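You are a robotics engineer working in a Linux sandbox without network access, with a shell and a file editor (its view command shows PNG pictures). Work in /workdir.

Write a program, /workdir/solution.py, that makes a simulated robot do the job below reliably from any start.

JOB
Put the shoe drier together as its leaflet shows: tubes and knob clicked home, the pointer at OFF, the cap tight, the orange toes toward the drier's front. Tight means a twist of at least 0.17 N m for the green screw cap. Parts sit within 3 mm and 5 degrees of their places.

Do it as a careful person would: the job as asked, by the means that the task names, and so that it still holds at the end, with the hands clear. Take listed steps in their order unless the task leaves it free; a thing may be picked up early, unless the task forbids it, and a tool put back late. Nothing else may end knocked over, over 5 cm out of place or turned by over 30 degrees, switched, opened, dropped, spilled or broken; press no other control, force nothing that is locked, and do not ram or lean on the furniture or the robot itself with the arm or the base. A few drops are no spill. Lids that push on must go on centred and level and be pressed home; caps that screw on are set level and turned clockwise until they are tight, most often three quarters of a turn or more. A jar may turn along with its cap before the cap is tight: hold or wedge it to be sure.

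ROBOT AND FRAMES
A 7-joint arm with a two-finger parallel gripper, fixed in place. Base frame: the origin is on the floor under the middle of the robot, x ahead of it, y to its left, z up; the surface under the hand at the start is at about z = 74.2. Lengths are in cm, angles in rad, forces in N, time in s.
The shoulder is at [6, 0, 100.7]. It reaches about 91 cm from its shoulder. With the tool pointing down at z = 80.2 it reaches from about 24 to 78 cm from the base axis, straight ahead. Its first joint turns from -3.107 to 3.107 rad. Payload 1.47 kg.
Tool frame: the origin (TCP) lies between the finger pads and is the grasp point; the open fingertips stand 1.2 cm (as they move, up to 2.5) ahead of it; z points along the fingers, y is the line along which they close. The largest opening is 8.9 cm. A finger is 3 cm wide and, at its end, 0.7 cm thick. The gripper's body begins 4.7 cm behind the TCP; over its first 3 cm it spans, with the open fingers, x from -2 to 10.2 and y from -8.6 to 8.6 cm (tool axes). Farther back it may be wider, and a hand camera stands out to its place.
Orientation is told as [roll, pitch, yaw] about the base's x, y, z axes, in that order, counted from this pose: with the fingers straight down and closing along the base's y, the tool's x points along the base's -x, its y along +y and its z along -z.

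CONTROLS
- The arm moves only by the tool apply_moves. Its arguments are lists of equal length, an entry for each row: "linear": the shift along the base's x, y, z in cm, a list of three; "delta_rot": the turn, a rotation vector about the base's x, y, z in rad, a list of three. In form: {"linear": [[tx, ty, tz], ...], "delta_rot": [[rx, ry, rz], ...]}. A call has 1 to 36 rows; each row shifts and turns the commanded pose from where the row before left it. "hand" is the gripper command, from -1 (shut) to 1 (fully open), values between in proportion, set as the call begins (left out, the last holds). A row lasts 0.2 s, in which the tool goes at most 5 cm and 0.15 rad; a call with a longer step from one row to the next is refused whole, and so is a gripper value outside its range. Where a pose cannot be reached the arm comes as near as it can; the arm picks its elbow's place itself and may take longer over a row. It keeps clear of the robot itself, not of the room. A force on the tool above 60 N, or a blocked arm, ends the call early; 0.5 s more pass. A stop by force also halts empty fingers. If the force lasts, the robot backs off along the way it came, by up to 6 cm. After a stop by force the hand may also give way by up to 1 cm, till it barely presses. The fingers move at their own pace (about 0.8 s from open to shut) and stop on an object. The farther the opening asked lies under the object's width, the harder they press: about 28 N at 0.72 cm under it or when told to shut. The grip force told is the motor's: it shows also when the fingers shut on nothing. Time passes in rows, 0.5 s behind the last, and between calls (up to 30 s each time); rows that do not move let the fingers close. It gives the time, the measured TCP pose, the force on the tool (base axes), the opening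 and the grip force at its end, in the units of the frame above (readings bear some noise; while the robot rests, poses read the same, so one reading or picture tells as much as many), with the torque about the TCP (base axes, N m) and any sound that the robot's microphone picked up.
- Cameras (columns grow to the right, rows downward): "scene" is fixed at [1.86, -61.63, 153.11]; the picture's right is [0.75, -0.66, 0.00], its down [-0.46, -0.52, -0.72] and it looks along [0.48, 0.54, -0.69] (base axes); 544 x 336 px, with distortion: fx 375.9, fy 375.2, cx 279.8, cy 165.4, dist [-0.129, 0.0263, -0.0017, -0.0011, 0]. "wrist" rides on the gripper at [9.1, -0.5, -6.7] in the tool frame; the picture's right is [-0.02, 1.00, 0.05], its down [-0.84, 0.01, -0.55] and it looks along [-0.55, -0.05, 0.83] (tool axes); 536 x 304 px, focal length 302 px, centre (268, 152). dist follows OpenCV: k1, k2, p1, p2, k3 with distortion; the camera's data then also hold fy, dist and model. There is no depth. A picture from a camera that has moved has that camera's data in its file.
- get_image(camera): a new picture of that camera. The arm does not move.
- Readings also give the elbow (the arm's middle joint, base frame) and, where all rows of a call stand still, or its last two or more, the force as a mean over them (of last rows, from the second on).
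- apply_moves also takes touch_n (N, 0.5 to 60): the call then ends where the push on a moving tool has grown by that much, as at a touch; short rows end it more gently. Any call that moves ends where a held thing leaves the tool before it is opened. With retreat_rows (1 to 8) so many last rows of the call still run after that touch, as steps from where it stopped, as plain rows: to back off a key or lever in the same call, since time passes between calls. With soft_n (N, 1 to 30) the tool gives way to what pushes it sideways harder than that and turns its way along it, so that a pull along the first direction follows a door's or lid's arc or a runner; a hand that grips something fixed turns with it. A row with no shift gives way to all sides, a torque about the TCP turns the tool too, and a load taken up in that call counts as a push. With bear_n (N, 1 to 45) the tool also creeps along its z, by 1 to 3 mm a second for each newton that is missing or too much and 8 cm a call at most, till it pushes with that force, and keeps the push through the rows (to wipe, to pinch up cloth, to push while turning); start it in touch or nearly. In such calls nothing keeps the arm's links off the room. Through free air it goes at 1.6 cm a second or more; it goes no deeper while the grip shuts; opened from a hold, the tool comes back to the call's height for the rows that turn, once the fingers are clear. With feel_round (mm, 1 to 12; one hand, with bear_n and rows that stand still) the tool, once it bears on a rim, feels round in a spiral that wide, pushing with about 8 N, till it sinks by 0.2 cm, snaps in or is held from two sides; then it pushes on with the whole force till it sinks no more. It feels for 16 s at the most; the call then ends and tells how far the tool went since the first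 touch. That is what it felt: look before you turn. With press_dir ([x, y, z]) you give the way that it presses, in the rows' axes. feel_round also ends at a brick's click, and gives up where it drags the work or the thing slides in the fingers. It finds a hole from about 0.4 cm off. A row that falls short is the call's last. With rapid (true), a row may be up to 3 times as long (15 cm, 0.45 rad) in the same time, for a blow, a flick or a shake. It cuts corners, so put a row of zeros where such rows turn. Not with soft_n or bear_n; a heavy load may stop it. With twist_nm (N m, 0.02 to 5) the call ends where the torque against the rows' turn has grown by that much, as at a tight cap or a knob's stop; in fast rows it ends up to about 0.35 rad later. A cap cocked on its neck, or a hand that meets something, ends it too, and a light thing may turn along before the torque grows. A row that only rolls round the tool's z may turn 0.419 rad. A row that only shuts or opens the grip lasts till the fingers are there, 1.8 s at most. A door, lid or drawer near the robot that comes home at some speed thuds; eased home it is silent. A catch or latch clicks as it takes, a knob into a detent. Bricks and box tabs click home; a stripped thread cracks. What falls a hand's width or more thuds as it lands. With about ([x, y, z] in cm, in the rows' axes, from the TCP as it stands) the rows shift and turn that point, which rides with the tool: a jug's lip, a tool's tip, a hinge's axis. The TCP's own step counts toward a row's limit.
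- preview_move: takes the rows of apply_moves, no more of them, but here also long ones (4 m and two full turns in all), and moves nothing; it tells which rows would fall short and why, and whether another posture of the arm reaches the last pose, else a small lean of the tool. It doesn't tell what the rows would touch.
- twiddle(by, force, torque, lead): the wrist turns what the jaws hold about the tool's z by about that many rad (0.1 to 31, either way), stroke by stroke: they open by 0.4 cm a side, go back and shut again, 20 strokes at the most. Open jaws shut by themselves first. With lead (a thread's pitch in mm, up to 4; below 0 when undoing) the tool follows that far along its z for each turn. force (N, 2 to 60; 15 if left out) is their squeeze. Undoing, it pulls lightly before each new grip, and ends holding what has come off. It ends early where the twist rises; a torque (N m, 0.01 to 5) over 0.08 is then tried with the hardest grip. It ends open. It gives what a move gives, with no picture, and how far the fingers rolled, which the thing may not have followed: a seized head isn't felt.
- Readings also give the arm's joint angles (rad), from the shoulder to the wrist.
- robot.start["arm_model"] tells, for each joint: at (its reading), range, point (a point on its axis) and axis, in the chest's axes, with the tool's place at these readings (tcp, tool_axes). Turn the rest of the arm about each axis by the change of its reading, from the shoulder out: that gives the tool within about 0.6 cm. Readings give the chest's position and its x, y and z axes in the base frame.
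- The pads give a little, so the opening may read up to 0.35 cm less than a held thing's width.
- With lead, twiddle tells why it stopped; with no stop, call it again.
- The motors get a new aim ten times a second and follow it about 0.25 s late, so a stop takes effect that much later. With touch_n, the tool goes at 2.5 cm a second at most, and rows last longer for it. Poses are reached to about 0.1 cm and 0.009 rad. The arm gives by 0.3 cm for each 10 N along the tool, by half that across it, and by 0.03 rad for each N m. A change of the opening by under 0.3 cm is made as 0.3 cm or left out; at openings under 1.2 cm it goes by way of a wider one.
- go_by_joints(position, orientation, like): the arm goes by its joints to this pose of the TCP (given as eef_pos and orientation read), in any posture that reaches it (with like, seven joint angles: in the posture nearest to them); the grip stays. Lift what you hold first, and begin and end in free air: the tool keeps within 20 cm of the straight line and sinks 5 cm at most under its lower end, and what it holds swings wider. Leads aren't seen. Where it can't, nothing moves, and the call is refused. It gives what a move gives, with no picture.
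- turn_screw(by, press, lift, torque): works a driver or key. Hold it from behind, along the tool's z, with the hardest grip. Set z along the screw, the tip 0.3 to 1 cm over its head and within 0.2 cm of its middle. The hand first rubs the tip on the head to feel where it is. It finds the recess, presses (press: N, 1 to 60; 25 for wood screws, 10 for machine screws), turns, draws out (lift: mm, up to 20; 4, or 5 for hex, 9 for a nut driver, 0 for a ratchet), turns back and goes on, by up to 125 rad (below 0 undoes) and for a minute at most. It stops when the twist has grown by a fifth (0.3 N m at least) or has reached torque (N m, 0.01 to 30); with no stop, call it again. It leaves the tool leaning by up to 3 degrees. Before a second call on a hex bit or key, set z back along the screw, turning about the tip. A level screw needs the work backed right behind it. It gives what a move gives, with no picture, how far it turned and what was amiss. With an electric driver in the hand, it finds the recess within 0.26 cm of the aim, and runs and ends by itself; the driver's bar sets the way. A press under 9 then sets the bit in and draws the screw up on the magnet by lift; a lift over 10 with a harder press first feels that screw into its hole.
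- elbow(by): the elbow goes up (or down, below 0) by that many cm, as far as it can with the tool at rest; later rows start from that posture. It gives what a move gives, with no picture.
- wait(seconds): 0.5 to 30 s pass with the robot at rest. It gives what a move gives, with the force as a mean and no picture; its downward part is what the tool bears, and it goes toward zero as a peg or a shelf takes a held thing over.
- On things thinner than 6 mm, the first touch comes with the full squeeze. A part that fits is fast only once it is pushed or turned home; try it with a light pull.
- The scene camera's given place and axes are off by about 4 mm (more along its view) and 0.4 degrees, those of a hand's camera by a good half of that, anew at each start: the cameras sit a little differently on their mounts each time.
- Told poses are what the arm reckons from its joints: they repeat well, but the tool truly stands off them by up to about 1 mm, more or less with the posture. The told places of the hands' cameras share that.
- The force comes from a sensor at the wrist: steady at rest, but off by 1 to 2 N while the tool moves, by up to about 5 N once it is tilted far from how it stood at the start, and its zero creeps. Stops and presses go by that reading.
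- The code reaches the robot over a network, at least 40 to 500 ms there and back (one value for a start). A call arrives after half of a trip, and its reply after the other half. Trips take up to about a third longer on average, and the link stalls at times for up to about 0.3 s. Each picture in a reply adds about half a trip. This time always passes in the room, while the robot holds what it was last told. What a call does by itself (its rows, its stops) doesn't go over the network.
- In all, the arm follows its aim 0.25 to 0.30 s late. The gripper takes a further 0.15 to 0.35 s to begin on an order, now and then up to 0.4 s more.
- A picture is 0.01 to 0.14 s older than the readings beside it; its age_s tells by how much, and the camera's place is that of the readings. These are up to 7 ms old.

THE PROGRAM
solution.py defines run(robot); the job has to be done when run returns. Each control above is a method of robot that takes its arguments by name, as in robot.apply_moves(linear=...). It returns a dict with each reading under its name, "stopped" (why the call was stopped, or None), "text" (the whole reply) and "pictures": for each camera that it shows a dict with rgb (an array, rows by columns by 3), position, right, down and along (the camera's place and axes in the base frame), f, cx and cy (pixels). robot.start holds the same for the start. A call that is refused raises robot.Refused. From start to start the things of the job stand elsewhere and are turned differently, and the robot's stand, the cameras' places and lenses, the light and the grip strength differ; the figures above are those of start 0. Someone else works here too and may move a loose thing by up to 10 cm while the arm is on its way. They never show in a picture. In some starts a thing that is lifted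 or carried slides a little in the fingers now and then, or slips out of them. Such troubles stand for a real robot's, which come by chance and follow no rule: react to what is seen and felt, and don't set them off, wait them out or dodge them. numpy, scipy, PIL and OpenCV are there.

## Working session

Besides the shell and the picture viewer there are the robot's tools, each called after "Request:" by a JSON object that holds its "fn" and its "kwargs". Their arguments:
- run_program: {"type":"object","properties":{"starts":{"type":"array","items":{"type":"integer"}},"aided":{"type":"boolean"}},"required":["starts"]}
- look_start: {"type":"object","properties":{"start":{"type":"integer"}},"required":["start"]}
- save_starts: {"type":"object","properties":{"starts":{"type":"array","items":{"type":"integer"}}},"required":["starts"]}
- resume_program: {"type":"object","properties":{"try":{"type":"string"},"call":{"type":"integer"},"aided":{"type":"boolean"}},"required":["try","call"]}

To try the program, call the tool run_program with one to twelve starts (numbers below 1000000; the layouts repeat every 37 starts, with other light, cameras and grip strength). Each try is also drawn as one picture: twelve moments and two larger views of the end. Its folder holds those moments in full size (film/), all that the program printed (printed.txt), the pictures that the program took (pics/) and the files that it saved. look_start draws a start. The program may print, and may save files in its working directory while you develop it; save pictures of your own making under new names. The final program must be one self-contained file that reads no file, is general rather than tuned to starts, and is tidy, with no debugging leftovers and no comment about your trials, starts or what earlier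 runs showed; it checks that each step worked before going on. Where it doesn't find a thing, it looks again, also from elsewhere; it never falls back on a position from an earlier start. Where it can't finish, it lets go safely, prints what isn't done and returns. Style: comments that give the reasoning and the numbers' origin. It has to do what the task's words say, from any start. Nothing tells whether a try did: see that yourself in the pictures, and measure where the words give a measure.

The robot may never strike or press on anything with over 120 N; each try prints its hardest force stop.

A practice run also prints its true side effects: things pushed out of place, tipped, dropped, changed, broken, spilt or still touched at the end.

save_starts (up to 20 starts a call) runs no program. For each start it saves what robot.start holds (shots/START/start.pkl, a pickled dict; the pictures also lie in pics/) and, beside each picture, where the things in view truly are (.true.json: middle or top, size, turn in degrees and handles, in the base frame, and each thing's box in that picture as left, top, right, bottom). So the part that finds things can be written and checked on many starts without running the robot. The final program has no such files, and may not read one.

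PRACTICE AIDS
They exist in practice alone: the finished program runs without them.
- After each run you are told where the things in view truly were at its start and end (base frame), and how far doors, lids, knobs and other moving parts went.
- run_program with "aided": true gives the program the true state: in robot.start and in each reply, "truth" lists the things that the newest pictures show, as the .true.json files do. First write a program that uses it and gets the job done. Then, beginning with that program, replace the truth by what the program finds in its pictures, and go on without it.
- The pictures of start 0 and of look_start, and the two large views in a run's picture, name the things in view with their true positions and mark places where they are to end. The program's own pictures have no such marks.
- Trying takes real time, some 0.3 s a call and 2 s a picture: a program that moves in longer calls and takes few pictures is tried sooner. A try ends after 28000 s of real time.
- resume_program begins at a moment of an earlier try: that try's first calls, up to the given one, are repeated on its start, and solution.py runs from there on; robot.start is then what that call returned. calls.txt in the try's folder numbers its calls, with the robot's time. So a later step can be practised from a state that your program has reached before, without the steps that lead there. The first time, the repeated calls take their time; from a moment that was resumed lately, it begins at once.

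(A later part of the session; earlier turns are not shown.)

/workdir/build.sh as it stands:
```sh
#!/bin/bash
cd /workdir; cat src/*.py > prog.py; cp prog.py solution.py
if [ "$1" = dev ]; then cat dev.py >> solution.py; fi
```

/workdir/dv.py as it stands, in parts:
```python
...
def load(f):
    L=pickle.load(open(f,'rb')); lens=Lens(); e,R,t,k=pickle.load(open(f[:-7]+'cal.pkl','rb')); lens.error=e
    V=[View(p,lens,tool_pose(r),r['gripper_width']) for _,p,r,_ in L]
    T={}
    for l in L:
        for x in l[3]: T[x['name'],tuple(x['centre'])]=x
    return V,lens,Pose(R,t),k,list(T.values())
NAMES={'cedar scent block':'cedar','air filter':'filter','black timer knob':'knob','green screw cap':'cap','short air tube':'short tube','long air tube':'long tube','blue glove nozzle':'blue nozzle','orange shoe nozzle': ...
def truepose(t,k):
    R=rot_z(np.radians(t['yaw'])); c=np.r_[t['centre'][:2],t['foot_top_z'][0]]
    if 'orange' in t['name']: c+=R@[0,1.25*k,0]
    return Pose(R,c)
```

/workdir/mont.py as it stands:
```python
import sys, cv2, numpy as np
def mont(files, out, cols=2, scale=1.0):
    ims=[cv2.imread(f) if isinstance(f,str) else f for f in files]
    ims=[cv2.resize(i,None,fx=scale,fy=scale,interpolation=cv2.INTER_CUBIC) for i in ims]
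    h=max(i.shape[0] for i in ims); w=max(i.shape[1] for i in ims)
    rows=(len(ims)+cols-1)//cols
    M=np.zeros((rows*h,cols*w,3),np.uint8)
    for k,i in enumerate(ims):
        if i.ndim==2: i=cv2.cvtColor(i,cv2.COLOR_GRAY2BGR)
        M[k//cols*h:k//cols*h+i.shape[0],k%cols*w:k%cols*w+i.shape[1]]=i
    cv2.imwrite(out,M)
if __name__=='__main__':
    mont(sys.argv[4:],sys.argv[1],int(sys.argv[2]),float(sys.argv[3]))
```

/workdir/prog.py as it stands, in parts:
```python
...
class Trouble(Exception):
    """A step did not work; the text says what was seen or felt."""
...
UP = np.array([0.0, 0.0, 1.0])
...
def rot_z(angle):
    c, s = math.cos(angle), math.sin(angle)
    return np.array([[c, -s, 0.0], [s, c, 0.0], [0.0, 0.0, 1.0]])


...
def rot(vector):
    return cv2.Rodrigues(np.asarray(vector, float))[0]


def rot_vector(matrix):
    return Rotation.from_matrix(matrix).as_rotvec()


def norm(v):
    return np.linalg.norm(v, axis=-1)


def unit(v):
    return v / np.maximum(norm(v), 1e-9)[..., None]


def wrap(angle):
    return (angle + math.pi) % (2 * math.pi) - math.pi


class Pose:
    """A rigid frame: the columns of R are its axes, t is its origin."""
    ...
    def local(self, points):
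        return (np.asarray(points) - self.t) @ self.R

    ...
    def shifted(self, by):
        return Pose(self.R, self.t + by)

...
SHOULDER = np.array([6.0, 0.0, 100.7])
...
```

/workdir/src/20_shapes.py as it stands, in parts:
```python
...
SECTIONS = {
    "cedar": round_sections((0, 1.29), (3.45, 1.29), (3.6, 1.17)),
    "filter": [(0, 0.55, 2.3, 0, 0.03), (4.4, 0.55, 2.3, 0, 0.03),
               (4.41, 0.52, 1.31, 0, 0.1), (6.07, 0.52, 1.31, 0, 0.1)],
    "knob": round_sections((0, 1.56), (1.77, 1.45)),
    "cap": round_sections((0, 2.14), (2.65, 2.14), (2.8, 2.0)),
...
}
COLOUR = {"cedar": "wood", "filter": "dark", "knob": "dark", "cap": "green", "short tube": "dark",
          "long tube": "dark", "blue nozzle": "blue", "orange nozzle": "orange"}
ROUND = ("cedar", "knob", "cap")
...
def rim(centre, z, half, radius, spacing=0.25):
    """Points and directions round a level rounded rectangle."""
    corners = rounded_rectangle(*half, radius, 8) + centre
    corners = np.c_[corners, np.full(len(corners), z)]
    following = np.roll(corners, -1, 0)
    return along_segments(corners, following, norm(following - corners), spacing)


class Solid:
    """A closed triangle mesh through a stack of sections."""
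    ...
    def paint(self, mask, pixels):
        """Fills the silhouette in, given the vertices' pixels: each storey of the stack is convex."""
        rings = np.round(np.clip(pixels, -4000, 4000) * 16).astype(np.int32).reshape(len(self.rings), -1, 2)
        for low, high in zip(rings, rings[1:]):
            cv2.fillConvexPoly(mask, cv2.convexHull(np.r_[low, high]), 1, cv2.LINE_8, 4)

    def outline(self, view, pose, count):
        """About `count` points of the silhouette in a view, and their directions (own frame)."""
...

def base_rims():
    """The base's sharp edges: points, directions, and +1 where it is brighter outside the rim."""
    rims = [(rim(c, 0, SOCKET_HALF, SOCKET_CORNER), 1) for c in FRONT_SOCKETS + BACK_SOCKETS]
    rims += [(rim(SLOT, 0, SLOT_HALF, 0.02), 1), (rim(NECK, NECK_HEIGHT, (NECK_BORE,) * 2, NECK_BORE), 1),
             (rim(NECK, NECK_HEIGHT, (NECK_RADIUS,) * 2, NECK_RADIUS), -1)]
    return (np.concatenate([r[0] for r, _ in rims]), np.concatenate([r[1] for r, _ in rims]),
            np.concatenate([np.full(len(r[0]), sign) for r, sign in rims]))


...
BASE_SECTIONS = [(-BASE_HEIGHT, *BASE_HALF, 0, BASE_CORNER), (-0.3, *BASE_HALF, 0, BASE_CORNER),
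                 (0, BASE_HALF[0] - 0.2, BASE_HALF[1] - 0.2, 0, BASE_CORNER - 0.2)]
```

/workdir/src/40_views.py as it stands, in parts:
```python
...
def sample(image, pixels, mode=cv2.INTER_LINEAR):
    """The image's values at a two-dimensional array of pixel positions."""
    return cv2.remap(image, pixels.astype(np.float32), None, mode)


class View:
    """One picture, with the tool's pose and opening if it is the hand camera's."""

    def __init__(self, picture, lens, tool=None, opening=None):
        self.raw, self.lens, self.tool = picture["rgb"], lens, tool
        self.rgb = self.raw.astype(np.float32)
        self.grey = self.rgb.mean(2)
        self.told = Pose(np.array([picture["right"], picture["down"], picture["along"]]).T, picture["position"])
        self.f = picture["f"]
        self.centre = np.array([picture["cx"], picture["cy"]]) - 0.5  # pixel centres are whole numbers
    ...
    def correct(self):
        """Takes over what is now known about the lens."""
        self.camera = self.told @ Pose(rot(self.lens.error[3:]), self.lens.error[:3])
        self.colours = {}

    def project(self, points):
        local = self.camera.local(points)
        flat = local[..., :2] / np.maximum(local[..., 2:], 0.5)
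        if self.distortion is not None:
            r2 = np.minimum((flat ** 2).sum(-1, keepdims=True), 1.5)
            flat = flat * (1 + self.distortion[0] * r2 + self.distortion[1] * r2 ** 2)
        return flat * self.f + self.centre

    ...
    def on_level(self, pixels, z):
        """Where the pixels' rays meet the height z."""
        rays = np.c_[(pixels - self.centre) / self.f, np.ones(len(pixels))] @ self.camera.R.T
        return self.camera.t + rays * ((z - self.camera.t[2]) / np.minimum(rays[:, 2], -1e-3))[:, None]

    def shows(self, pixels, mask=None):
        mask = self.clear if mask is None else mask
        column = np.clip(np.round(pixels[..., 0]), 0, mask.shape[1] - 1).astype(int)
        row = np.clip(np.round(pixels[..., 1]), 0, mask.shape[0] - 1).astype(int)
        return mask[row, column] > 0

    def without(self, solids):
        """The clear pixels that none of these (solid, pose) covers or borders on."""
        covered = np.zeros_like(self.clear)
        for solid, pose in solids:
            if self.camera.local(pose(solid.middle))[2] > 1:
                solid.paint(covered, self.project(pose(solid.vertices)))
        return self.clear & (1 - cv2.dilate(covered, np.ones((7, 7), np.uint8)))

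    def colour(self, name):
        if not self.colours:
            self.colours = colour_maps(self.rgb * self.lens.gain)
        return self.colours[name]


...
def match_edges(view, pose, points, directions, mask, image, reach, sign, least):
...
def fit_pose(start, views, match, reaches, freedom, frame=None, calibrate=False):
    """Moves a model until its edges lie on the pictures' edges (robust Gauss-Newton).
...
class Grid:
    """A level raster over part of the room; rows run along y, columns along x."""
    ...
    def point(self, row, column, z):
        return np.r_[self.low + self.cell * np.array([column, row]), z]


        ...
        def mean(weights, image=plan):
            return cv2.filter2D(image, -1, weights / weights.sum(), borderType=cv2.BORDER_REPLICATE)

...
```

View /workdir/v/a.png

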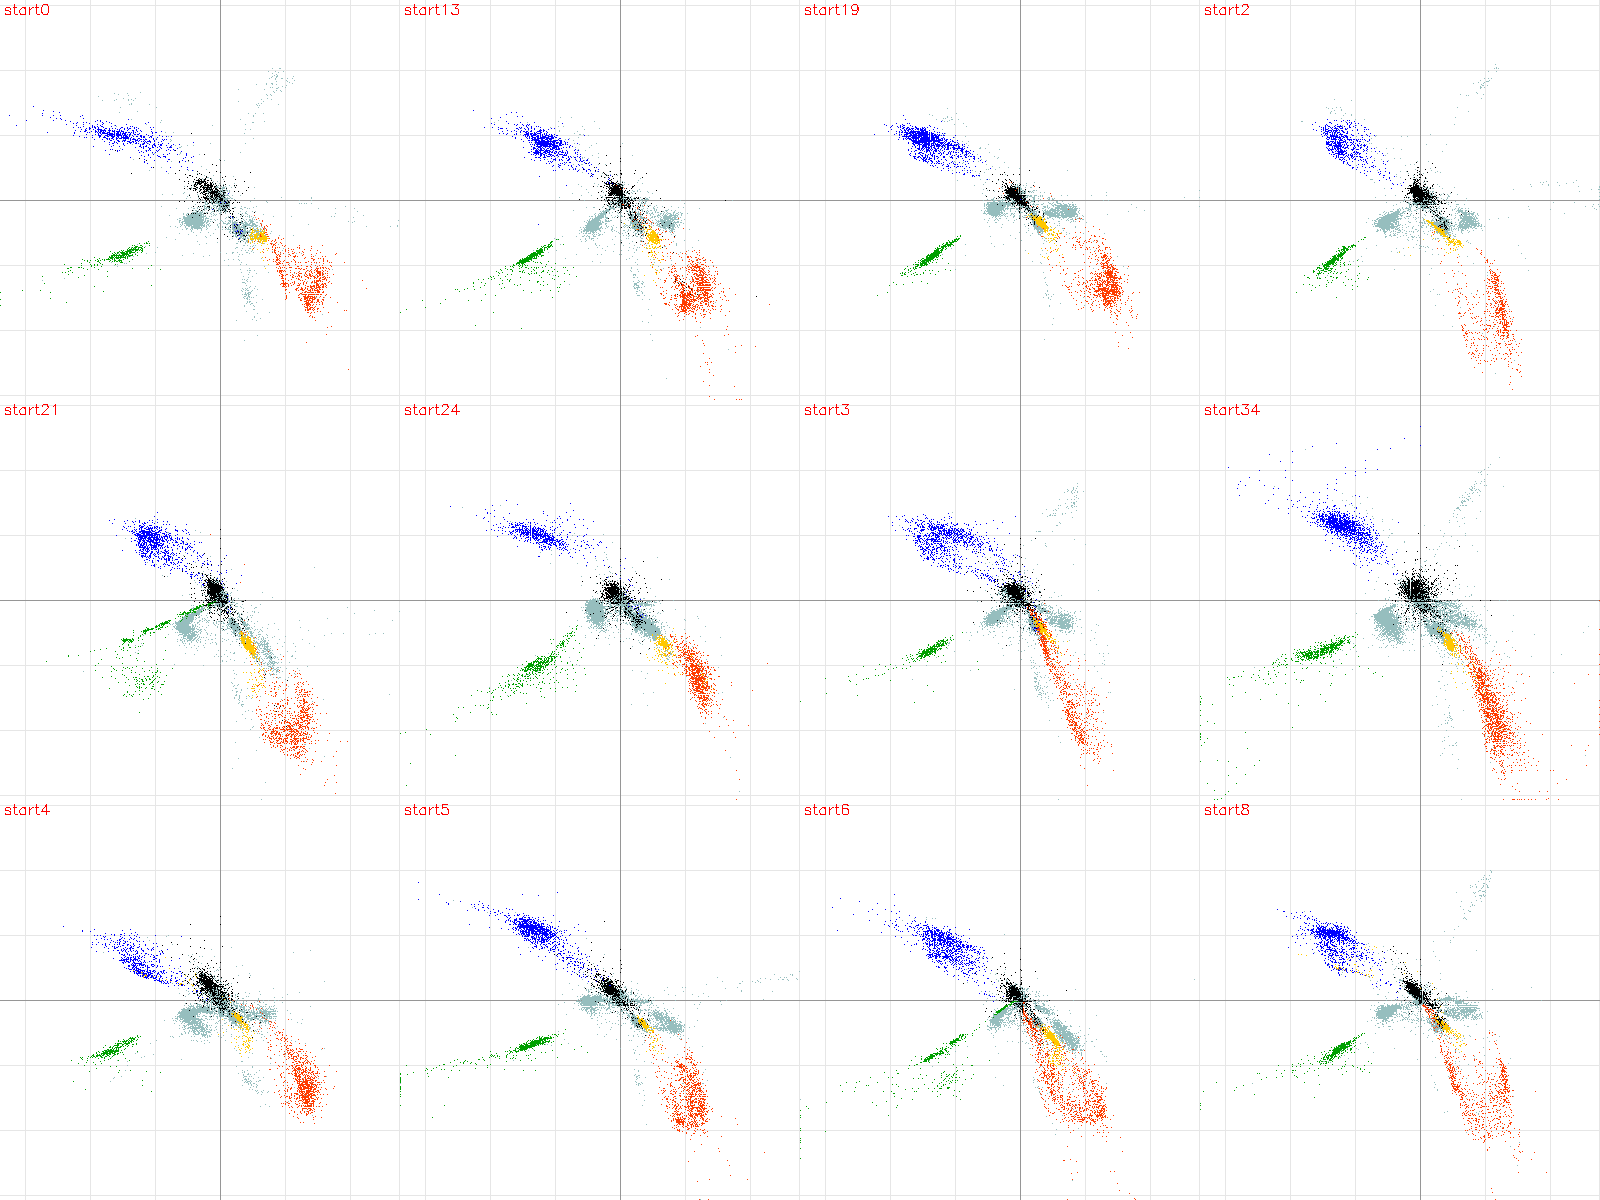

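```bash
cd /workdir && python3 - <<'E'
s=open('src/40_views.py').read()
s=s.replace('''class View:
''','''def ramp(x, zero, one):
    return np.clip((x - zero) / (one - zero), 0, 1)


def colour_maps(rgb):
    """How much (0 to 1) each pixel of a white-balanced picture looks like each material.

    The logarithms of red / green and blue / green hardly change with shade or exposure. Typical values:
    blue (-0.65, 0.5), green (-0.7, -0.4), orange (0.6, -0.7), cedar and cardboard (0.2, -0.25),
    the mat (-0.22, -0.1), dark plastic (-0.03, 0.07).
    """
    soft = cv2.GaussianBlur(rgb, (0, 0), 0.7) + 8  # the offset calms the grain in black areas
    red, blue = np.log(soft[..., 0] / soft[..., 1]), np.log(soft[..., 2] / soft[..., 1])
    light = soft.mean(2) / soft.mean()
    warm, green = 0.6 * red - 0.8 * blue, -0.85 * red - 0.52 * blue
    grey = ramp(np.hypot(red + 0.02, blue - 0.07), 0.3, 0.2) * ramp(warm, 0.12, 0.04) * ramp(green, 0.15, 0.08)
    return {
        "blue": ramp(0.6 * blue - 0.8 * red, 0.28, 0.48) * ramp(blue, 0.1, 0.2) * ramp(red, -0.1, -0.2),
        "green": ramp(green, 0.36, 0.52) * ramp(blue, -0.1, -0.2) * ramp(red, -0.15, -0.3),
        "orange": ramp(warm, 0.38, 0.58) * ramp(red, 0.18, 0.3) * ramp(blue, -0.2, -0.3),
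        "wood": ramp(warm, 0.06, 0.16) * ramp(warm, 0.8, 0.6) * ramp(red, 0.0, 0.08) * ramp(blue, 0.0, -0.06),
        "dark": np.maximum(grey * ramp(light, 1.15, 0.8), ramp(light, 0.3, 0.2)),
        "mat": ramp(green, 0.06, 0.12) * ramp(green, 0.55, 0.45) * ramp(blue, 0.16, 0.08) * ramp(red, 0.0, -0.06),
        "pale": ramp(np.hypot(red, blue), 0.25, 0.18) * ramp(light, 0.45, 0.6),
    }


class View:
''')
s=s.replace('''            self.colours = colour_maps(self.rgb * self.lens.gain)
        return self.colours[name]''','''            self.colours = {name: image.astype(np.float32)
                            for name, image in colour_maps(self.rgb * self.lens.gain).items()}
        return self.colours[name]''')
open('src/40_views.py','w').write(s)
s=open('src/20_shapes.py').read()
s=s.replace('''def base_rims():''','''class Kind(Solid):
    """One kind of part, at this start's scale."""

    def __init__(self, name, scale):
        super().__init__(SECTIONS[name], scale, 8 if name in ROUND else 4)
        self.name, self.colour, self.round = name, COLOUR[name], name in ROUND
        self.two_way = name not in ("knob", "orange nozzle")  # also right when turned by half a turn

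    def rests(self):
        """The poses in which it can lie on a level face, with its middle over the origin; upright first."""
        planes = ConvexHull(self.vertices - self.middle).equations
        downs = [-UP]
        for plane in sorted(planes, key=lambda p: -p[3]):
            down = plane[:3]
            stable = (planes[:, :3] @ (-plane[3] * down) + planes[:, 3]).max() < 1e-3
            twins = np.linspace(0, 2 * math.pi, 24 if self.round else 2 if self.two_way else 1, endpoint=False)
            if stable and all(rot_z(turn) @ down @ known < 0.9 for known in downs for turn in twins):
                downs.append(down)
        poses = []
        for down in downs:
            axis = np.cross(down, -UP)
            turn = rot(unit(axis + [1e-6, 0, 0]) * math.atan2(norm(axis), -down[2]))
            poses.append(Pose(turn, -np.r_[(turn @ self.middle)[:2], (self.vertices @ turn[2]).min()]))
        return poses


def base_rims():''')
open('src/20_shapes.py','w').write(s)
s=open('dv.py').read()
s=s.replace("    T={}\n","    balance(V,Pose(R,t),k)\n    T={}\n")
open('dv.py','w').write(s)
E
cat > src/50_finding.py <<'E'
# ---------------------------------------------------------------------------------------------
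# Finding the parts, and what else stands on the table
# ---------------------------------------------------------------------------------------------

Sighting = namedtuple("Sighting", "score kind pose")


def balance(views, base, scale):
    """Takes the blank strip along the middle of the base's top as white."""
    strip = base(scale * np.array([(x, y, 0) for x in range(-10, 11) for y in (0.3, 1.2)]))
    whites = [np.median(sample(view.rgb, view.project(strip)[None])[0], axis=0)
              for view in views if view.shows(view.project(strip)).mean() > 0.8]
    views[0].lens.gain = np.median([white.mean() / white for white in whites], axis=0).astype(np.float32)
    for view in views:
        view.correct()


def part_matcher(kind, covers=()):
    """Matches a part's silhouette: by its colour from afar, then by any sharp edge."""
    masks = {}

    def match(view, pose, _, reach):
        if view not in masks:
            distance = norm(pose(kind.middle) - view.camera.t)
            masks[view] = view.without([(solid, at) for solid, at in covers
                                        if norm(at(solid.middle) - view.camera.t) < distance])
        points, directions = kind.outline(view, pose, 120)
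        if reach > 2:
            return match_edges(view, pose, points, directions, masks[view], view.colour(kind.colour), reach, -1, 0.1)
        return match_edges(view, pose, points, directions, masks[view], view.rgb, reach, 1, 7)

    return match


def stencil(kind, pose, view):
    """The silhouette and a 4 px band round it, as two small masks, with the place of their corner."""
    pixels = view.project(pose(kind.vertices)).clip(-200, 800)
    corner = np.floor(pixels.min(0)) - 6
    inside = np.zeros((np.ptp(pixels, axis=0)[::-1] + 14).astype(int), np.uint8)
    kind.paint(inside, pixels - corner)
    band = cv2.dilate(inside, cv2.getStructuringElement(cv2.MORPH_ELLIPSE, (9, 9))) - inside
    return inside.astype(np.float32), band.astype(np.float32), corner


def colour_match(kind, pose, views, shifts=np.zeros((1, 3))):
    """For each shift of the pose: how much more of the part's colour lies inside its silhouette than
    round it, as a mean over the views."""
    total, weight = np.zeros(len(shifts)), np.full(len(shifts), 1e-6)
    middle = pose(kind.middle)
    for view in views:
        inside, band, corner = stencil(kind, pose, view)
        moves = view.project(middle + shifts) - view.project(middle)
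        low = np.floor(moves.min(0))
        size = (inside.shape[::-1] + moves.max(0) - low + 2).astype(int)
        crop = np.c_[np.eye(2), -(corner + low)]
        clear = cv2.warpAffine(view.clear, crop, tuple(size)).astype(np.float32)
        colour = cv2.warpAffine(view.colour(kind.colour), crop, tuple(size)) * clear
        (filled, seen), (spilt, seen_round) = (
            [sample(cv2.matchTemplate(image, mask / mask.sum(), cv2.TM_CCORR), (moves - low)[None])[0]
             for image in (colour, clear)] for mask in (inside, band))
        total += seen ** 2 * (filled / np.maximum(seen, 0.05) - spilt / np.maximum(seen_round, 0.05))
        weight += seen ** 2
    return total / np.maximum(weight, 0.6)


def best_views(views, point, most=5):
    """The views that show a point and its surroundings, the most direct ones first."""
    around = point + 1.5 * np.array([(1, 0, 0), (-1, 0, 0), (0, 1, 0), (0, -1, 0), (0, 0, 1)])
    showing = [view for view in views if view.shows(view.project(around)).sum() >= 4]
    return sorted(showing, key=lambda view: norm(view.camera.local(point)[:2] * [1, 1.5]))[:most]


def settle(kind, pose, views, freedom, covers=(), reaches=(6, 4, 3, 2, 1.5)):
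    """Fits a part to the views; the score (0 to 1) counts its colour and its edges alike."""
    frame = Pose(np.eye(3), pose(kind.middle))
    fit = fit_pose(pose, views, part_matcher(kind, covers), reaches, freedom, frame)
    return Sighting((colour_match(kind, fit.pose, views)[0] + fit.support) / 2, kind, fit.pose)


def colour_plan(views, colour, grid, z):
    """The mean of a colour over the views, at the height z, and the number of views that show each cell."""
    total, count = np.zeros(grid.x.shape, np.float32), np.zeros(grid.x.shape, np.float32)
    for view in views:
        pixels = grid.pixels(view, z)
        seen = view.shows(pixels)
        total += seen * sample(view.colour(colour), pixels)
        count += seen
    return total / np.maximum(count, min(2, len(views))), count


def colour_spots(views, colour, grid, levels, most):
    """Places where the views agree on a part-sized patch of a colour, the clearest first."""
    spots = []
    for z in levels:
        plan = colour_plan(views, colour, grid, z)[0] ** 2
        patch = cv2.GaussianBlur(plan, (0, 0), 0.7 / grid.cell) - cv2.GaussianBlur(plan, (0, 0), 2.5 / grid.cell)
        peaks = (patch == ndimage.maximum_filter(patch, int(4 / grid.cell))) & (patch > 0.1)
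        spots += [(patch[row, column], grid.point(row, column, z)) for row, column in np.argwhere(peaks)]
    chosen = []
    for _, spot in sorted(spots, key=lambda s: -s[0]):
        if len(chosen) < most and all(norm((spot - other)[:2]) > 2 for other in chosen):
            chosen.append(spot)
    return chosen


def examine(kind, spot, views, floors, fallen=False, covers=()):
    """The best pose for a part near a spot: upright on one of the floors or, if `fallen`, any way up."""
    views = best_views(views, spot)
    if not views:
        return Sighting(0.0, kind, None)
    spread = max(2.0, 0.4 * kind.height) if fallen else 2.0
    steps = np.linspace(-spread, spread, 2 * int(spread / 0.3) + 1)
    shifts = np.array(list(itertools.product(steps, steps, np.array(floors) - floors[0])))
    guesses = []
    for rest in kind.rests() if fallen else kind.rests()[:1]:
        on_end = abs(rest.R[2, 2]) > 0.99
        turn = 1 if on_end and kind.round else 180 if on_end and kind.two_way else 360
        tries = []
        for yaw in np.radians(np.arange(0, turn, 10 if fallen else 20)):
            pose = Pose(rot_z(yaw), np.r_[spot[:2], floors[0]]) @ rest
            scores = colour_match(kind, pose, views, shifts)
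            tries.append((scores.max(), pose.shifted(shifts[scores.argmax()])))
        tries.sort(key=lambda t: -t[0])
        # The best yaw, and the best one well apart from it: the ends of a part are easily confused.
        guesses += tries[:1] + [t for t in tries if norm(rot_vector(t[1].R @ tries[0][1].R.T)) > 1][:1]
    best = max(score for score, _ in guesses)
    freedom = (1, 1, 0.5, 0.15, 0.15, 0.3) if fallen else (1, 1, 0.05, 0, 0, 0.3)
    fits = [settle(kind, pose, views, freedom, covers) for score, pose in guesses if score > max(0.25, best - 0.12)]
    return max(fits, key=lambda s: s.score, default=Sighting(0.0, kind, None))


E
./build.sh; cat > t4.py <<'E'
from dv import *
for f in sorted(glob.glob('runs/007*/log.pkl')):
    V,lens,B,k,T=load(f); tz=B.t[2]-6*k; t0=time.time()
    K={n:Kind(n,k) for n in SECTIONS}; G=Grid((-25,-90),(100,95),.5); S=[]
    for c,m in (('wood',8),('dark',16),('green',3),('blue',6),('orange',6)):
        for sp in colour_spots(V,c,G,[tz+2.8*k],m):
            r=sorted([examine(kd,sp,V,tz+k*np.array([0,.8,2])) for kd in K.values() if kd.colour==c],key=lambda s:-s.score)
            if r[0].score: S.append((r[0],r[1].score if len(r)>1 else 0))
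    out=[];fp=[];n=0
    for s,s2 in S:
        tt=[t for t in T if NAMES.get(t['name'])==s.kind.name and norm(truepose(t,k).t-s.pose.t)<1.5]
        if tt:
            p=truepose(tt[0],k); dy=0 if s.kind.round else np.degrees(wrap(2*(p.yaw-s.pose.yaw))/2 if s.kind.two_way else wrap(p.yaw-s.pose.yaw)); n+=1
            e=norm(p.t-s.pose.t)
            out.append('%s %.2f'%(s.kind.name[:3],s.score)+('/%.2f'%s2 if s2>s.score-.12 else '')+(' e%.1f,%d'%(e,dy) if e>.25 or abs(dy)>3 else ''))
        elif s.score>.45: fp.append('%s %.2f'%(s.kind.name[:3],s.score))
    print(f[9:-8],n,'%.0fs'%(time.time()-t0),' '.join(out),'| FP',' '.join(fp))
for n,kd in K.items(): print(n,[np.round(p.R[2],2).tolist() for p in kd.rests()])
E
python3 t4.py
```

```text
start0 12 6s ced 0.95 lon 0.84 sho 0.78 lon 0.84/0.72 sho 0.82 e1.1,-1 kno 0.84 fil 0.73 cap 0.95 blu 0.78 blu 0.94 ora 0.94 ora 0.90 | FP fil 0.47 fil 0.46 cap 0.52 blu 0.50 blu 0.48 ora 0.51
start13 12 7s ced 0.94 sho 0.80 kno 0.86 lon 0.83/0.74 sho 0.75 lon 0.80 fil 0.74 cap 0.93 blu 0.90 blu 0.88 ora 0.83 ora 0.92 | FP ced 0.58 ced 0.55 ced 0.47 sho 0.47 kno 0.50 fil 0.46 sho 0.58 fil 0.49 fil 0.56 blu 0.62
start19 11 6s ced 0.89 lon 0.79/0.70 lon 0.75/0.74 e1.1,2 sho 0.73 sho 0.72 e0.1,-3 kno 0.77 cap 0.94 blu 0.94 blu 0.91 ora 0.84 ora 0.94 | FP ced 0.49 ced 0.51 ced 0.47 fil 0.45 lon 0.56 kno 0.47 ora 0.48
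start2 12 6s ced 0.85 sho 0.75 lon 0.73/0.65 kno 0.80 sho 0.72 lon 0.70/0.60 fil 0.72 cap 0.94 blu 0.91 blu 0.89 ora 0.89 ora 0.88 | FP fil 0.46 cap 0.63
start21 11 6s ced 0.90 kno 0.87 lon 0.80/0.72 sho 0.78 sho 0.77 lon 0.73/0.68 e1.2,-2 cap 0.78 blu 0.71 e1.2,0 blu 0.88 ora 0.86 ora 0.94 | FP ced 0.48 ced 0.45 fil 0.51 fil 0.50
start24 11 7s ced 0.85 lon 0.80/0.72 e1.3,-2 sho 0.76 e1.2,0 lon 0.87/0.77 sho 0.81 kno 0.85 cap 0.95 blu 0.75 e1.2,2 blu 0.96 ora 0.92 ora 0.92 | FP ced 0.51 ced 0.46 ced 0.49 ced 0.46 sho 0.53 fil 0.46 fil 0.51 blu 0.51
start3 12 7s ced 0.89 kno 0.86 sho 0.74 e0.1,-5 lon 0.81 lon 0.85/0.76 sho 0.77 fil 0.76 cap 0.94 blu 0.79 blu 0.72 ora 0.89 ora 0.66 | FP ced 0.47 ced 0.57 ced 0.61 ced 0.48 ced 0.53 ced 0.46 sho 0.52 lon 0.47 lon 0.46 fil 0.51 fil 0.48
start34 11 8s ced 0.91 sho 0.79 lon 0.87/0.77 lon 0.87/0.76 sho 0.76 kno 0.87 cap 0.96 blu 0.94 blu 0.93 ora 0.93 ora 0.94 | FP ced 0.49 ced 0.51 ced 0.50 ced 0.50 ced 0.54 kno 0.49 fil 0.49 fil 0.48 fil 0.53 fil 0.52 cap 0.64 cap 0.82 ora 0.57 ora 0.60
start4 13 8s ced 0.63 e1.0,0 kno 0.86 sho 0.81 fil 0.80 lon 0.81 sho 0.78 lon 0.78 cap 0.92 blu 0.81 blu 0.81 e0.2,5 blu 0.83 e0.2,6 ora 0.86 ora 0.88 | FP ced 0.52 fil 0.47 kno 0.45 fil 0.48 fil 0.47
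start5 12 7s ced 0.91 sho 0.80 kno 0.87 lon 0.78/0.66 lon 0.79/0.73 sho 0.73 fil 0.72 cap 0.94 blu 0.94 blu 0.93 ora 0.91 ora 0.90 | FP ced 0.49 ced 0.45 ced 0.53 fil 0.53 fil 0.46 kno 0.48 cap 0.78
start6 12 7s ced 0.95 lon 0.82/0.77 kno 0.86 sho 0.81 sho 0.75 lon 0.66/0.61 e1.2,1 fil 0.67 cap 0.80 blu 0.91 blu 0.86 ora 0.90 ora 0.70 | FP ced 0.60 ced 0.49 ced 0.45 ced 0.48 ced 0.48 ced 0.48 fil 0.46 fil 0.51 blu 0.65 blu 0.53
start8 11 7s ced 0.81 sho 0.84 lon 0.74 kno 0.88 lon 0.80/0.74 sho 0.74 cap 0.95 blu 0.95 blu 0.92 ora 0.91 ora 0.80 | FP sho 0.52 fil 0.48
cedar [[0.0, 0.0, 1.0], [0.99, -0.11, 0.0], [0.0, 0.0, -1.0]]
filter [[0.0, 0.0, 1.0], [1.0, 0.0, 0.0], [0.0, -1.0, 0.0], [0.0, 0.0, -1.0]]
knob [[0.0, 0.0, 1.0], [0.0, 0.0, -1.0], [0.99, -0.11, -0.06]]
cap [[0.0, 0.0, 1.0], [0.0, 0.0, -1.0], [0.99, -0.11, 0.0]]
short tube [[0.0, 0.0, 1.0], [0.0, 1.0, 0.0], [1.0, 0.0, 0.0], [0.0, 0.0, -1.0]]
long tube [[0.0, 0.0, 1.0], [0.0, 1.0, 0.0], [1.0, 0.0, 0.0], [0.0, 0.0, -1.0]]
blue nozzle [[0.0, 0.0, 1.0], [0.0, 0.99, -0.17], [-1.0, 0.0, 0.05], [0.0, 0.0, -1.0]]
orange nozzle [[0.0, 0.0, 1.0], [-0.0, -0.83, -0.56], [0.0, 0.96, 0.29], [1.0, 0.0, 0.07], [-1.0, 0.0, 0.07], [0.69, 0.69, 0.19], [-0.69, 0.69, 0.19]]
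```

```bash
cd /workdir && cat > t3.py <<'E'
from dv import *
ims=[]
for s,i in ((8,-7),(34,-7),(34,1),(21,-7),(19,-7),(24,1)):
    V,lens,B,k,T=load(f'runs/007_start{s}/log.pkl'); v=V[i]
    ims+=[v.raw[...,::-1],(np.dstack([v.colour('dark'),v.colour('green'),v.colour('wood')])*255).astype(np.uint8),(np.dstack([v.colour('pale'),v.colour('mat'),v.colour('orange')])*255).astype(np.uint8)]
mont(ims,'v/a.png',3,.9)
E
python3 t3.py
```

```text
(no output)
```

View /workdir/v/a.png

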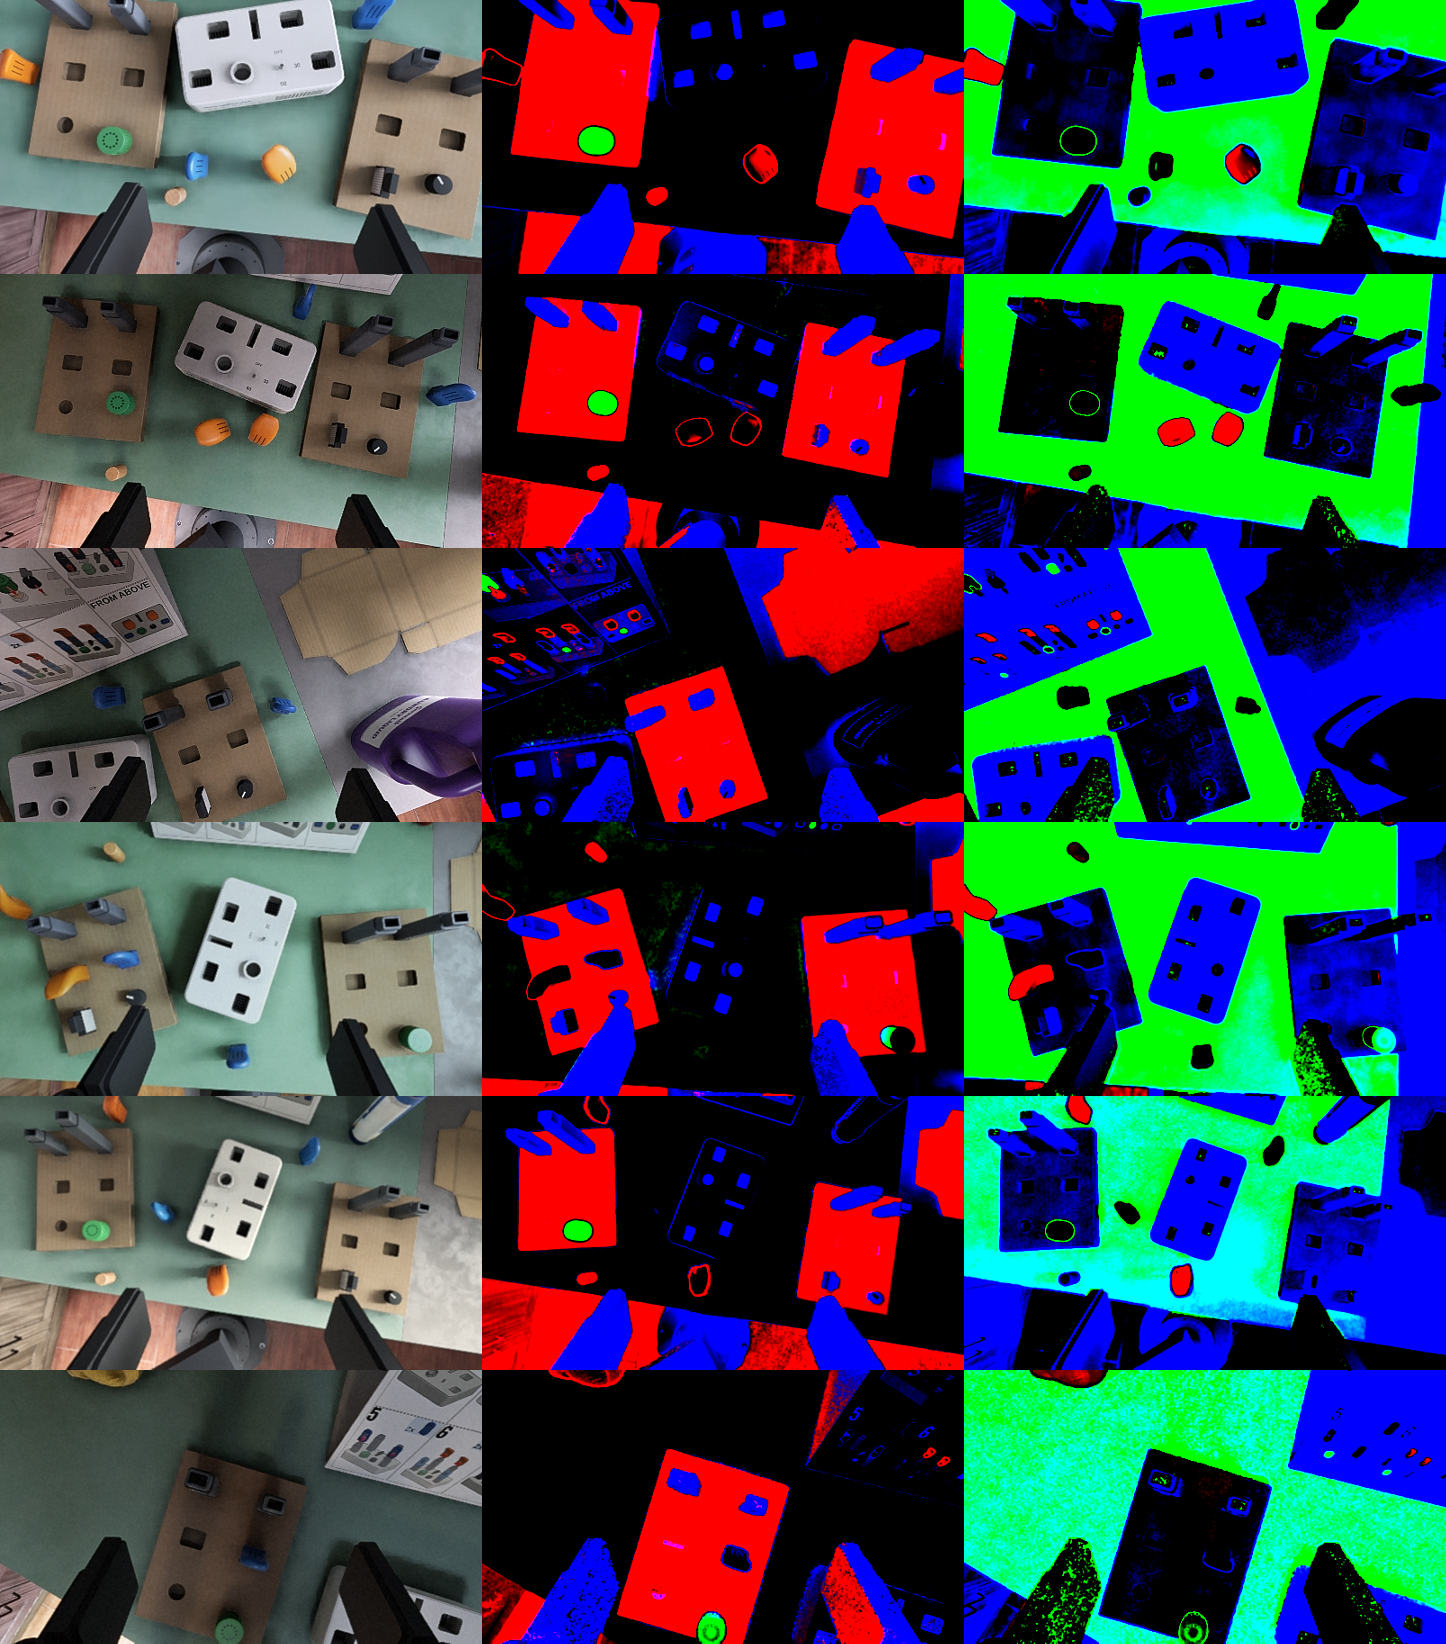

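```bash
cd /workdir && python3 - <<'E'
s=open('src/20_shapes.py').read()
s=s.replace('''    """One kind of part, at this start's scale."""

    def __init__(self, name, scale):
        super().__init__(SECTIONS[name], scale, 8 if name in ROUND else 4)
''','''    """One kind of part, at this start's scale, less the lowest `hidden` cm."""

    def __init__(self, name, scale, hidden=0.0):
        foot, *others = SECTIONS[name]
        super().__init__([(hidden, *foot[1:])] + others, scale, 8 if name in ROUND else 4)
''')
open('src/20_shapes.py','w').write(s)
s=open('src/40_views.py').read()
s=s.replace('''        "dark": np.maximum(grey * ramp(light, 1.15, 0.8), ramp(light, 0.3, 0.2)),
''','''        "dark": np.maximum(grey * ramp(light, 1.15, 0.8), ramp(light, 0.3, 0.2)),
        "grey": np.maximum(grey, ramp(light, 0.3, 0.2)),
''')
open('src/40_views.py','w').write(s)
s=open('src/50_finding.py').read()
s=s.replace("    return total / np.maximum(weight, 0.6)","    return total / np.maximum(weight, 0.6 * min(2, len(views)))")
s=s.replace('''    if not views:
        return Sighting''','''    if len(views) < 2:  # a single view cannot tell a part from its picture on the leaflet
        return Sighting''')
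s+='''def pointer_yaw(knob, pose, views):
    """The knob's yaw, from the white line that runs from the middle of its top to the rim."""
    angles = np.radians(np.arange(360))
    radii = np.linspace(0.35, 0.8, 10) * knob.sections[-1, 1]
    fan = pose.t + np.dstack([np.outer(radii, np.cos(angles)), np.outer(radii, np.sin(angles)),
                              np.full((10, 360), knob.height)])
    light = sum(sample(view.grey, view.project(fan), cv2.INTER_CUBIC).mean(0)
                for view in views if view.shows(view.project(fan)).all())
    if np.ndim(light) == 0 or light.max() - np.median(light) < 25:
        raise Trouble("the knob's pointer is not to be seen")
    off = wrap(angles - angles[light.argmax()])
    weight = np.maximum(light - (light.max() + 2 * np.median(light)) / 3, 0) * (np.abs(off) < 0.6)
    return angles[light.argmax()] + weight @ off / weight.sum() - math.pi / 2


def disc(radius_cells):
    return cv2.getStructuringElement(cv2.MORPH_ELLIPSE, (2 * round(radius_cells) + 1,) * 2)


def cardboard_plan(views, grid, z):
    """The cells that lie on a wide sheet of cardboard: the packing inserts, with what stands in them."""
    plan = (colour_plan(views, "wood", grid, z)[0] > 0.55).astype(np.uint8)
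    plan = cv2.morphologyEx(plan, cv2.MORPH_OPEN, disc(0.5 / grid.cell))
    _, labels, stats, _ = cv2.connectedComponentsWithStats(plan, connectivity=4)
    sheets = np.zeros_like(plan)
    for label in np.flatnonzero(stats[1:, cv2.CC_STAT_AREA] * grid.cell ** 2 > 100) + 1:
        sheet = cv2.morphologyEx((labels == label).astype(np.uint8), cv2.MORPH_CLOSE, disc(6 / grid.cell))
        sheets |= cv2.morphologyEx(sheet, cv2.MORPH_OPEN, disc(3 / grid.cell))
    return sheets


def ground_pixels(view, others, table):
    """Where a view shows the bare table, or something flat on it: its rays cross free air only."""
    ground = np.maximum(view.colour("mat"), view.colour("wood")) > 0.5
    # The stone top is as pale as the leaflet. It counts where a wide patch of it is blank, and
    # is pale in the other views as well.
    grey = cv2.GaussianBlur(view.grey, (0, 0), 1.2)
    blank = (view.colour("pale") > 0.5) & (cv2.morphologyEx(grey, cv2.MORPH_GRADIENT, disc(2)) < 0.1 * grey + 3)
    rows, columns = np.nonzero(blank[::4, ::4])
    spots = view.on_level(4.0 * np.c_[columns, rows], table)
    votes = np.zeros(len(spots))
    for other in others if len(spots) else ():
        pixels = other.project(spots)
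        votes += other.shows(pixels) * (sample(other.colour("pale"), pixels[None])[0] - 0.5)
    agreed = np.zeros(blank[::4, ::4].shape, np.uint8)
    agreed[rows, columns] = votes > 0
    agreed = cv2.morphologyEx(agreed, cv2.MORPH_OPEN, disc(6))
    stone = cv2.dilate(cv2.resize(agreed, blank.shape[::-1]), disc(5)) & (view.colour("pale") > 0.5)
    ground = cv2.morphologyEx((ground | stone).astype(np.uint8), cv2.MORPH_CLOSE, disc(3))
    return cv2.morphologyEx(ground, cv2.MORPH_OPEN, disc(8)) & view.clear


def skyline(views, grid, table, known):
    """For each cell, up to what height over the table something unknown may stand there.

    A column is free from the lowest place upward through which some view sees the ground or a known thing.
    """
    heights = np.arange(0, TALLEST + 1, 2.0)
    free, seen = (np.zeros((len(heights), *grid.x.shape), bool) for _ in range(2))
    for view in views:
        ground = ground_pixels(view, [other for other in views if other is not view], table)
        ground |= view.clear - view.without(known)
        ground = cv2.morphologyEx(ground, cv2.MORPH_CLOSE, disc(9)) & view.clear
        for level, height in enumerate(heights):
            pixels = grid.pixels(view, table + height)
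            free[level] |= view.shows(pixels, ground)
            seen[level] |= view.shows(pixels)
    top = np.where(free.any(0), heights[free.argmax(0)], TALLEST)
    # Cells that no view shows are unknown ground, except right in front of the robot.
    top[~seen[0] & (np.hypot(grid.x - SHOULDER[0], grid.y) < 35)] = 0
    return ndimage.grey_opening(top, size=(3, 3))


'''
s=s.replace('''Sighting = namedtuple("Sighting", "score kind pose")
''','''Sighting = namedtuple("Sighting", "score kind pose")
TALLEST = 30.0  # cm; the leaflet stands 27 high and a detergent bottle 28
''')
open('src/50_finding.py','w').write(s)
s=open('src/20_shapes.py').read()
s=s.replace('"filter": "dark"','"filter": "grey"')
open('src/20_shapes.py','w').write(s)
s=open('t4.py').read()
s=s.replace("S=[]\n","S=[]; C=cardboard_plan(V,G,tz+2*k); K2={n:Kind(n,k,0 if n in('cap','knob') else 1.2) for n in SECTIONS}\n")
s=s.replace("r=sorted([examine(kd,sp,V,tz+k*np.array([0,.8,2])) for kd in K.values() if kd.colour==c],key=lambda s:-s.score)",
"on=C[tuple(np.round((sp[:2]-G.low)/G.cell).astype(int)[::-1])]; r=sorted([examine(kd,sp,V,[tz+k*(0 if not on else 2 if kd.name in('cap','knob') else .8)]) for kd in (K2 if on else K).values() if kd.colour==c or (c,kd.colour)==('dark','grey')],key=lambda s:-s.score)")
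s=s.split("for n,kd in K.items()")[0].replace("for f in sorted","ims=[]\nfor f in sorted")
s+='''    t0=time.time(); G1=Grid((-25,-90),(100,95),1.); H=skyline(V,G1,tz,[(Solid(BASE_SECTIONS,k),B)]+[(K[NAMES[t['name']]],truepose(t,k)) for t in T if t['name'] in NAMES])
    im=cv2.resize(np.dstack([H*8]*3).astype(np.uint8),C.shape[::-1],interpolation=0); im[...,2]|=C*120
    for t in T:
        q=tuple(((np.array(t['centre'][:2])-G.low)*2).astype(int).tolist())
        if t['name'] in NAMES: cv2.circle(im,q,2,(0,255,0),-1)
        else: cv2.polylines(im,[cv2.boxPoints((q,(2*t['size'][0],2*t['size'][1]),t['yaw'])).astype(np.int32)],True,(255,100,0))
    cv2.putText(im,f[9:-8],(3,14),0,.5,(0,0,255),1); ims.append(im)
    kn=[t for t in T if 'knob' in t['name']][0]; s=max([s for s,_ in S if s.kind.name=='knob'],key=lambda s:s.score); print('   ',round(time.time()-t0,1),'ptr',np.degrees(wrap(pointer_yaw(s.kind,s.pose,V)-np.radians(kn['yaw']))).round(1))
mont(ims,'v/a.png',6,1.2)
'''
open('t4.py','w').write(s)
E
./build.sh; python3 t4.py
```

```text
start0 12 6s ced 0.95 lon 0.76/0.64 e1.1,-3 sho 0.70 e1.1,0 lon 0.74 e1.0,0 sho 0.83 e1.1,-2 kno 0.84 fil 0.61/0.49 e1.5,-15 cap 0.95 blu 0.68 e1.2,0 blu 0.94 ora 0.94 ora 0.90 | FP fil 0.45 fil 0.49 lon 0.45 blu 0.51 blu 0.47 ora 0.51Traceback (most recent call last):
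  File "/workdir/t4.py", line 24, in <module>
    else: cv2.polylines(im,[cv2.boxPoints((q,(2*t['size'][0],2*t['size'][1]),t['yaw'])).astype(np.int32)],True,(255,100,0))
                                                ~^^^^^^^^
KeyError: 'size'
```

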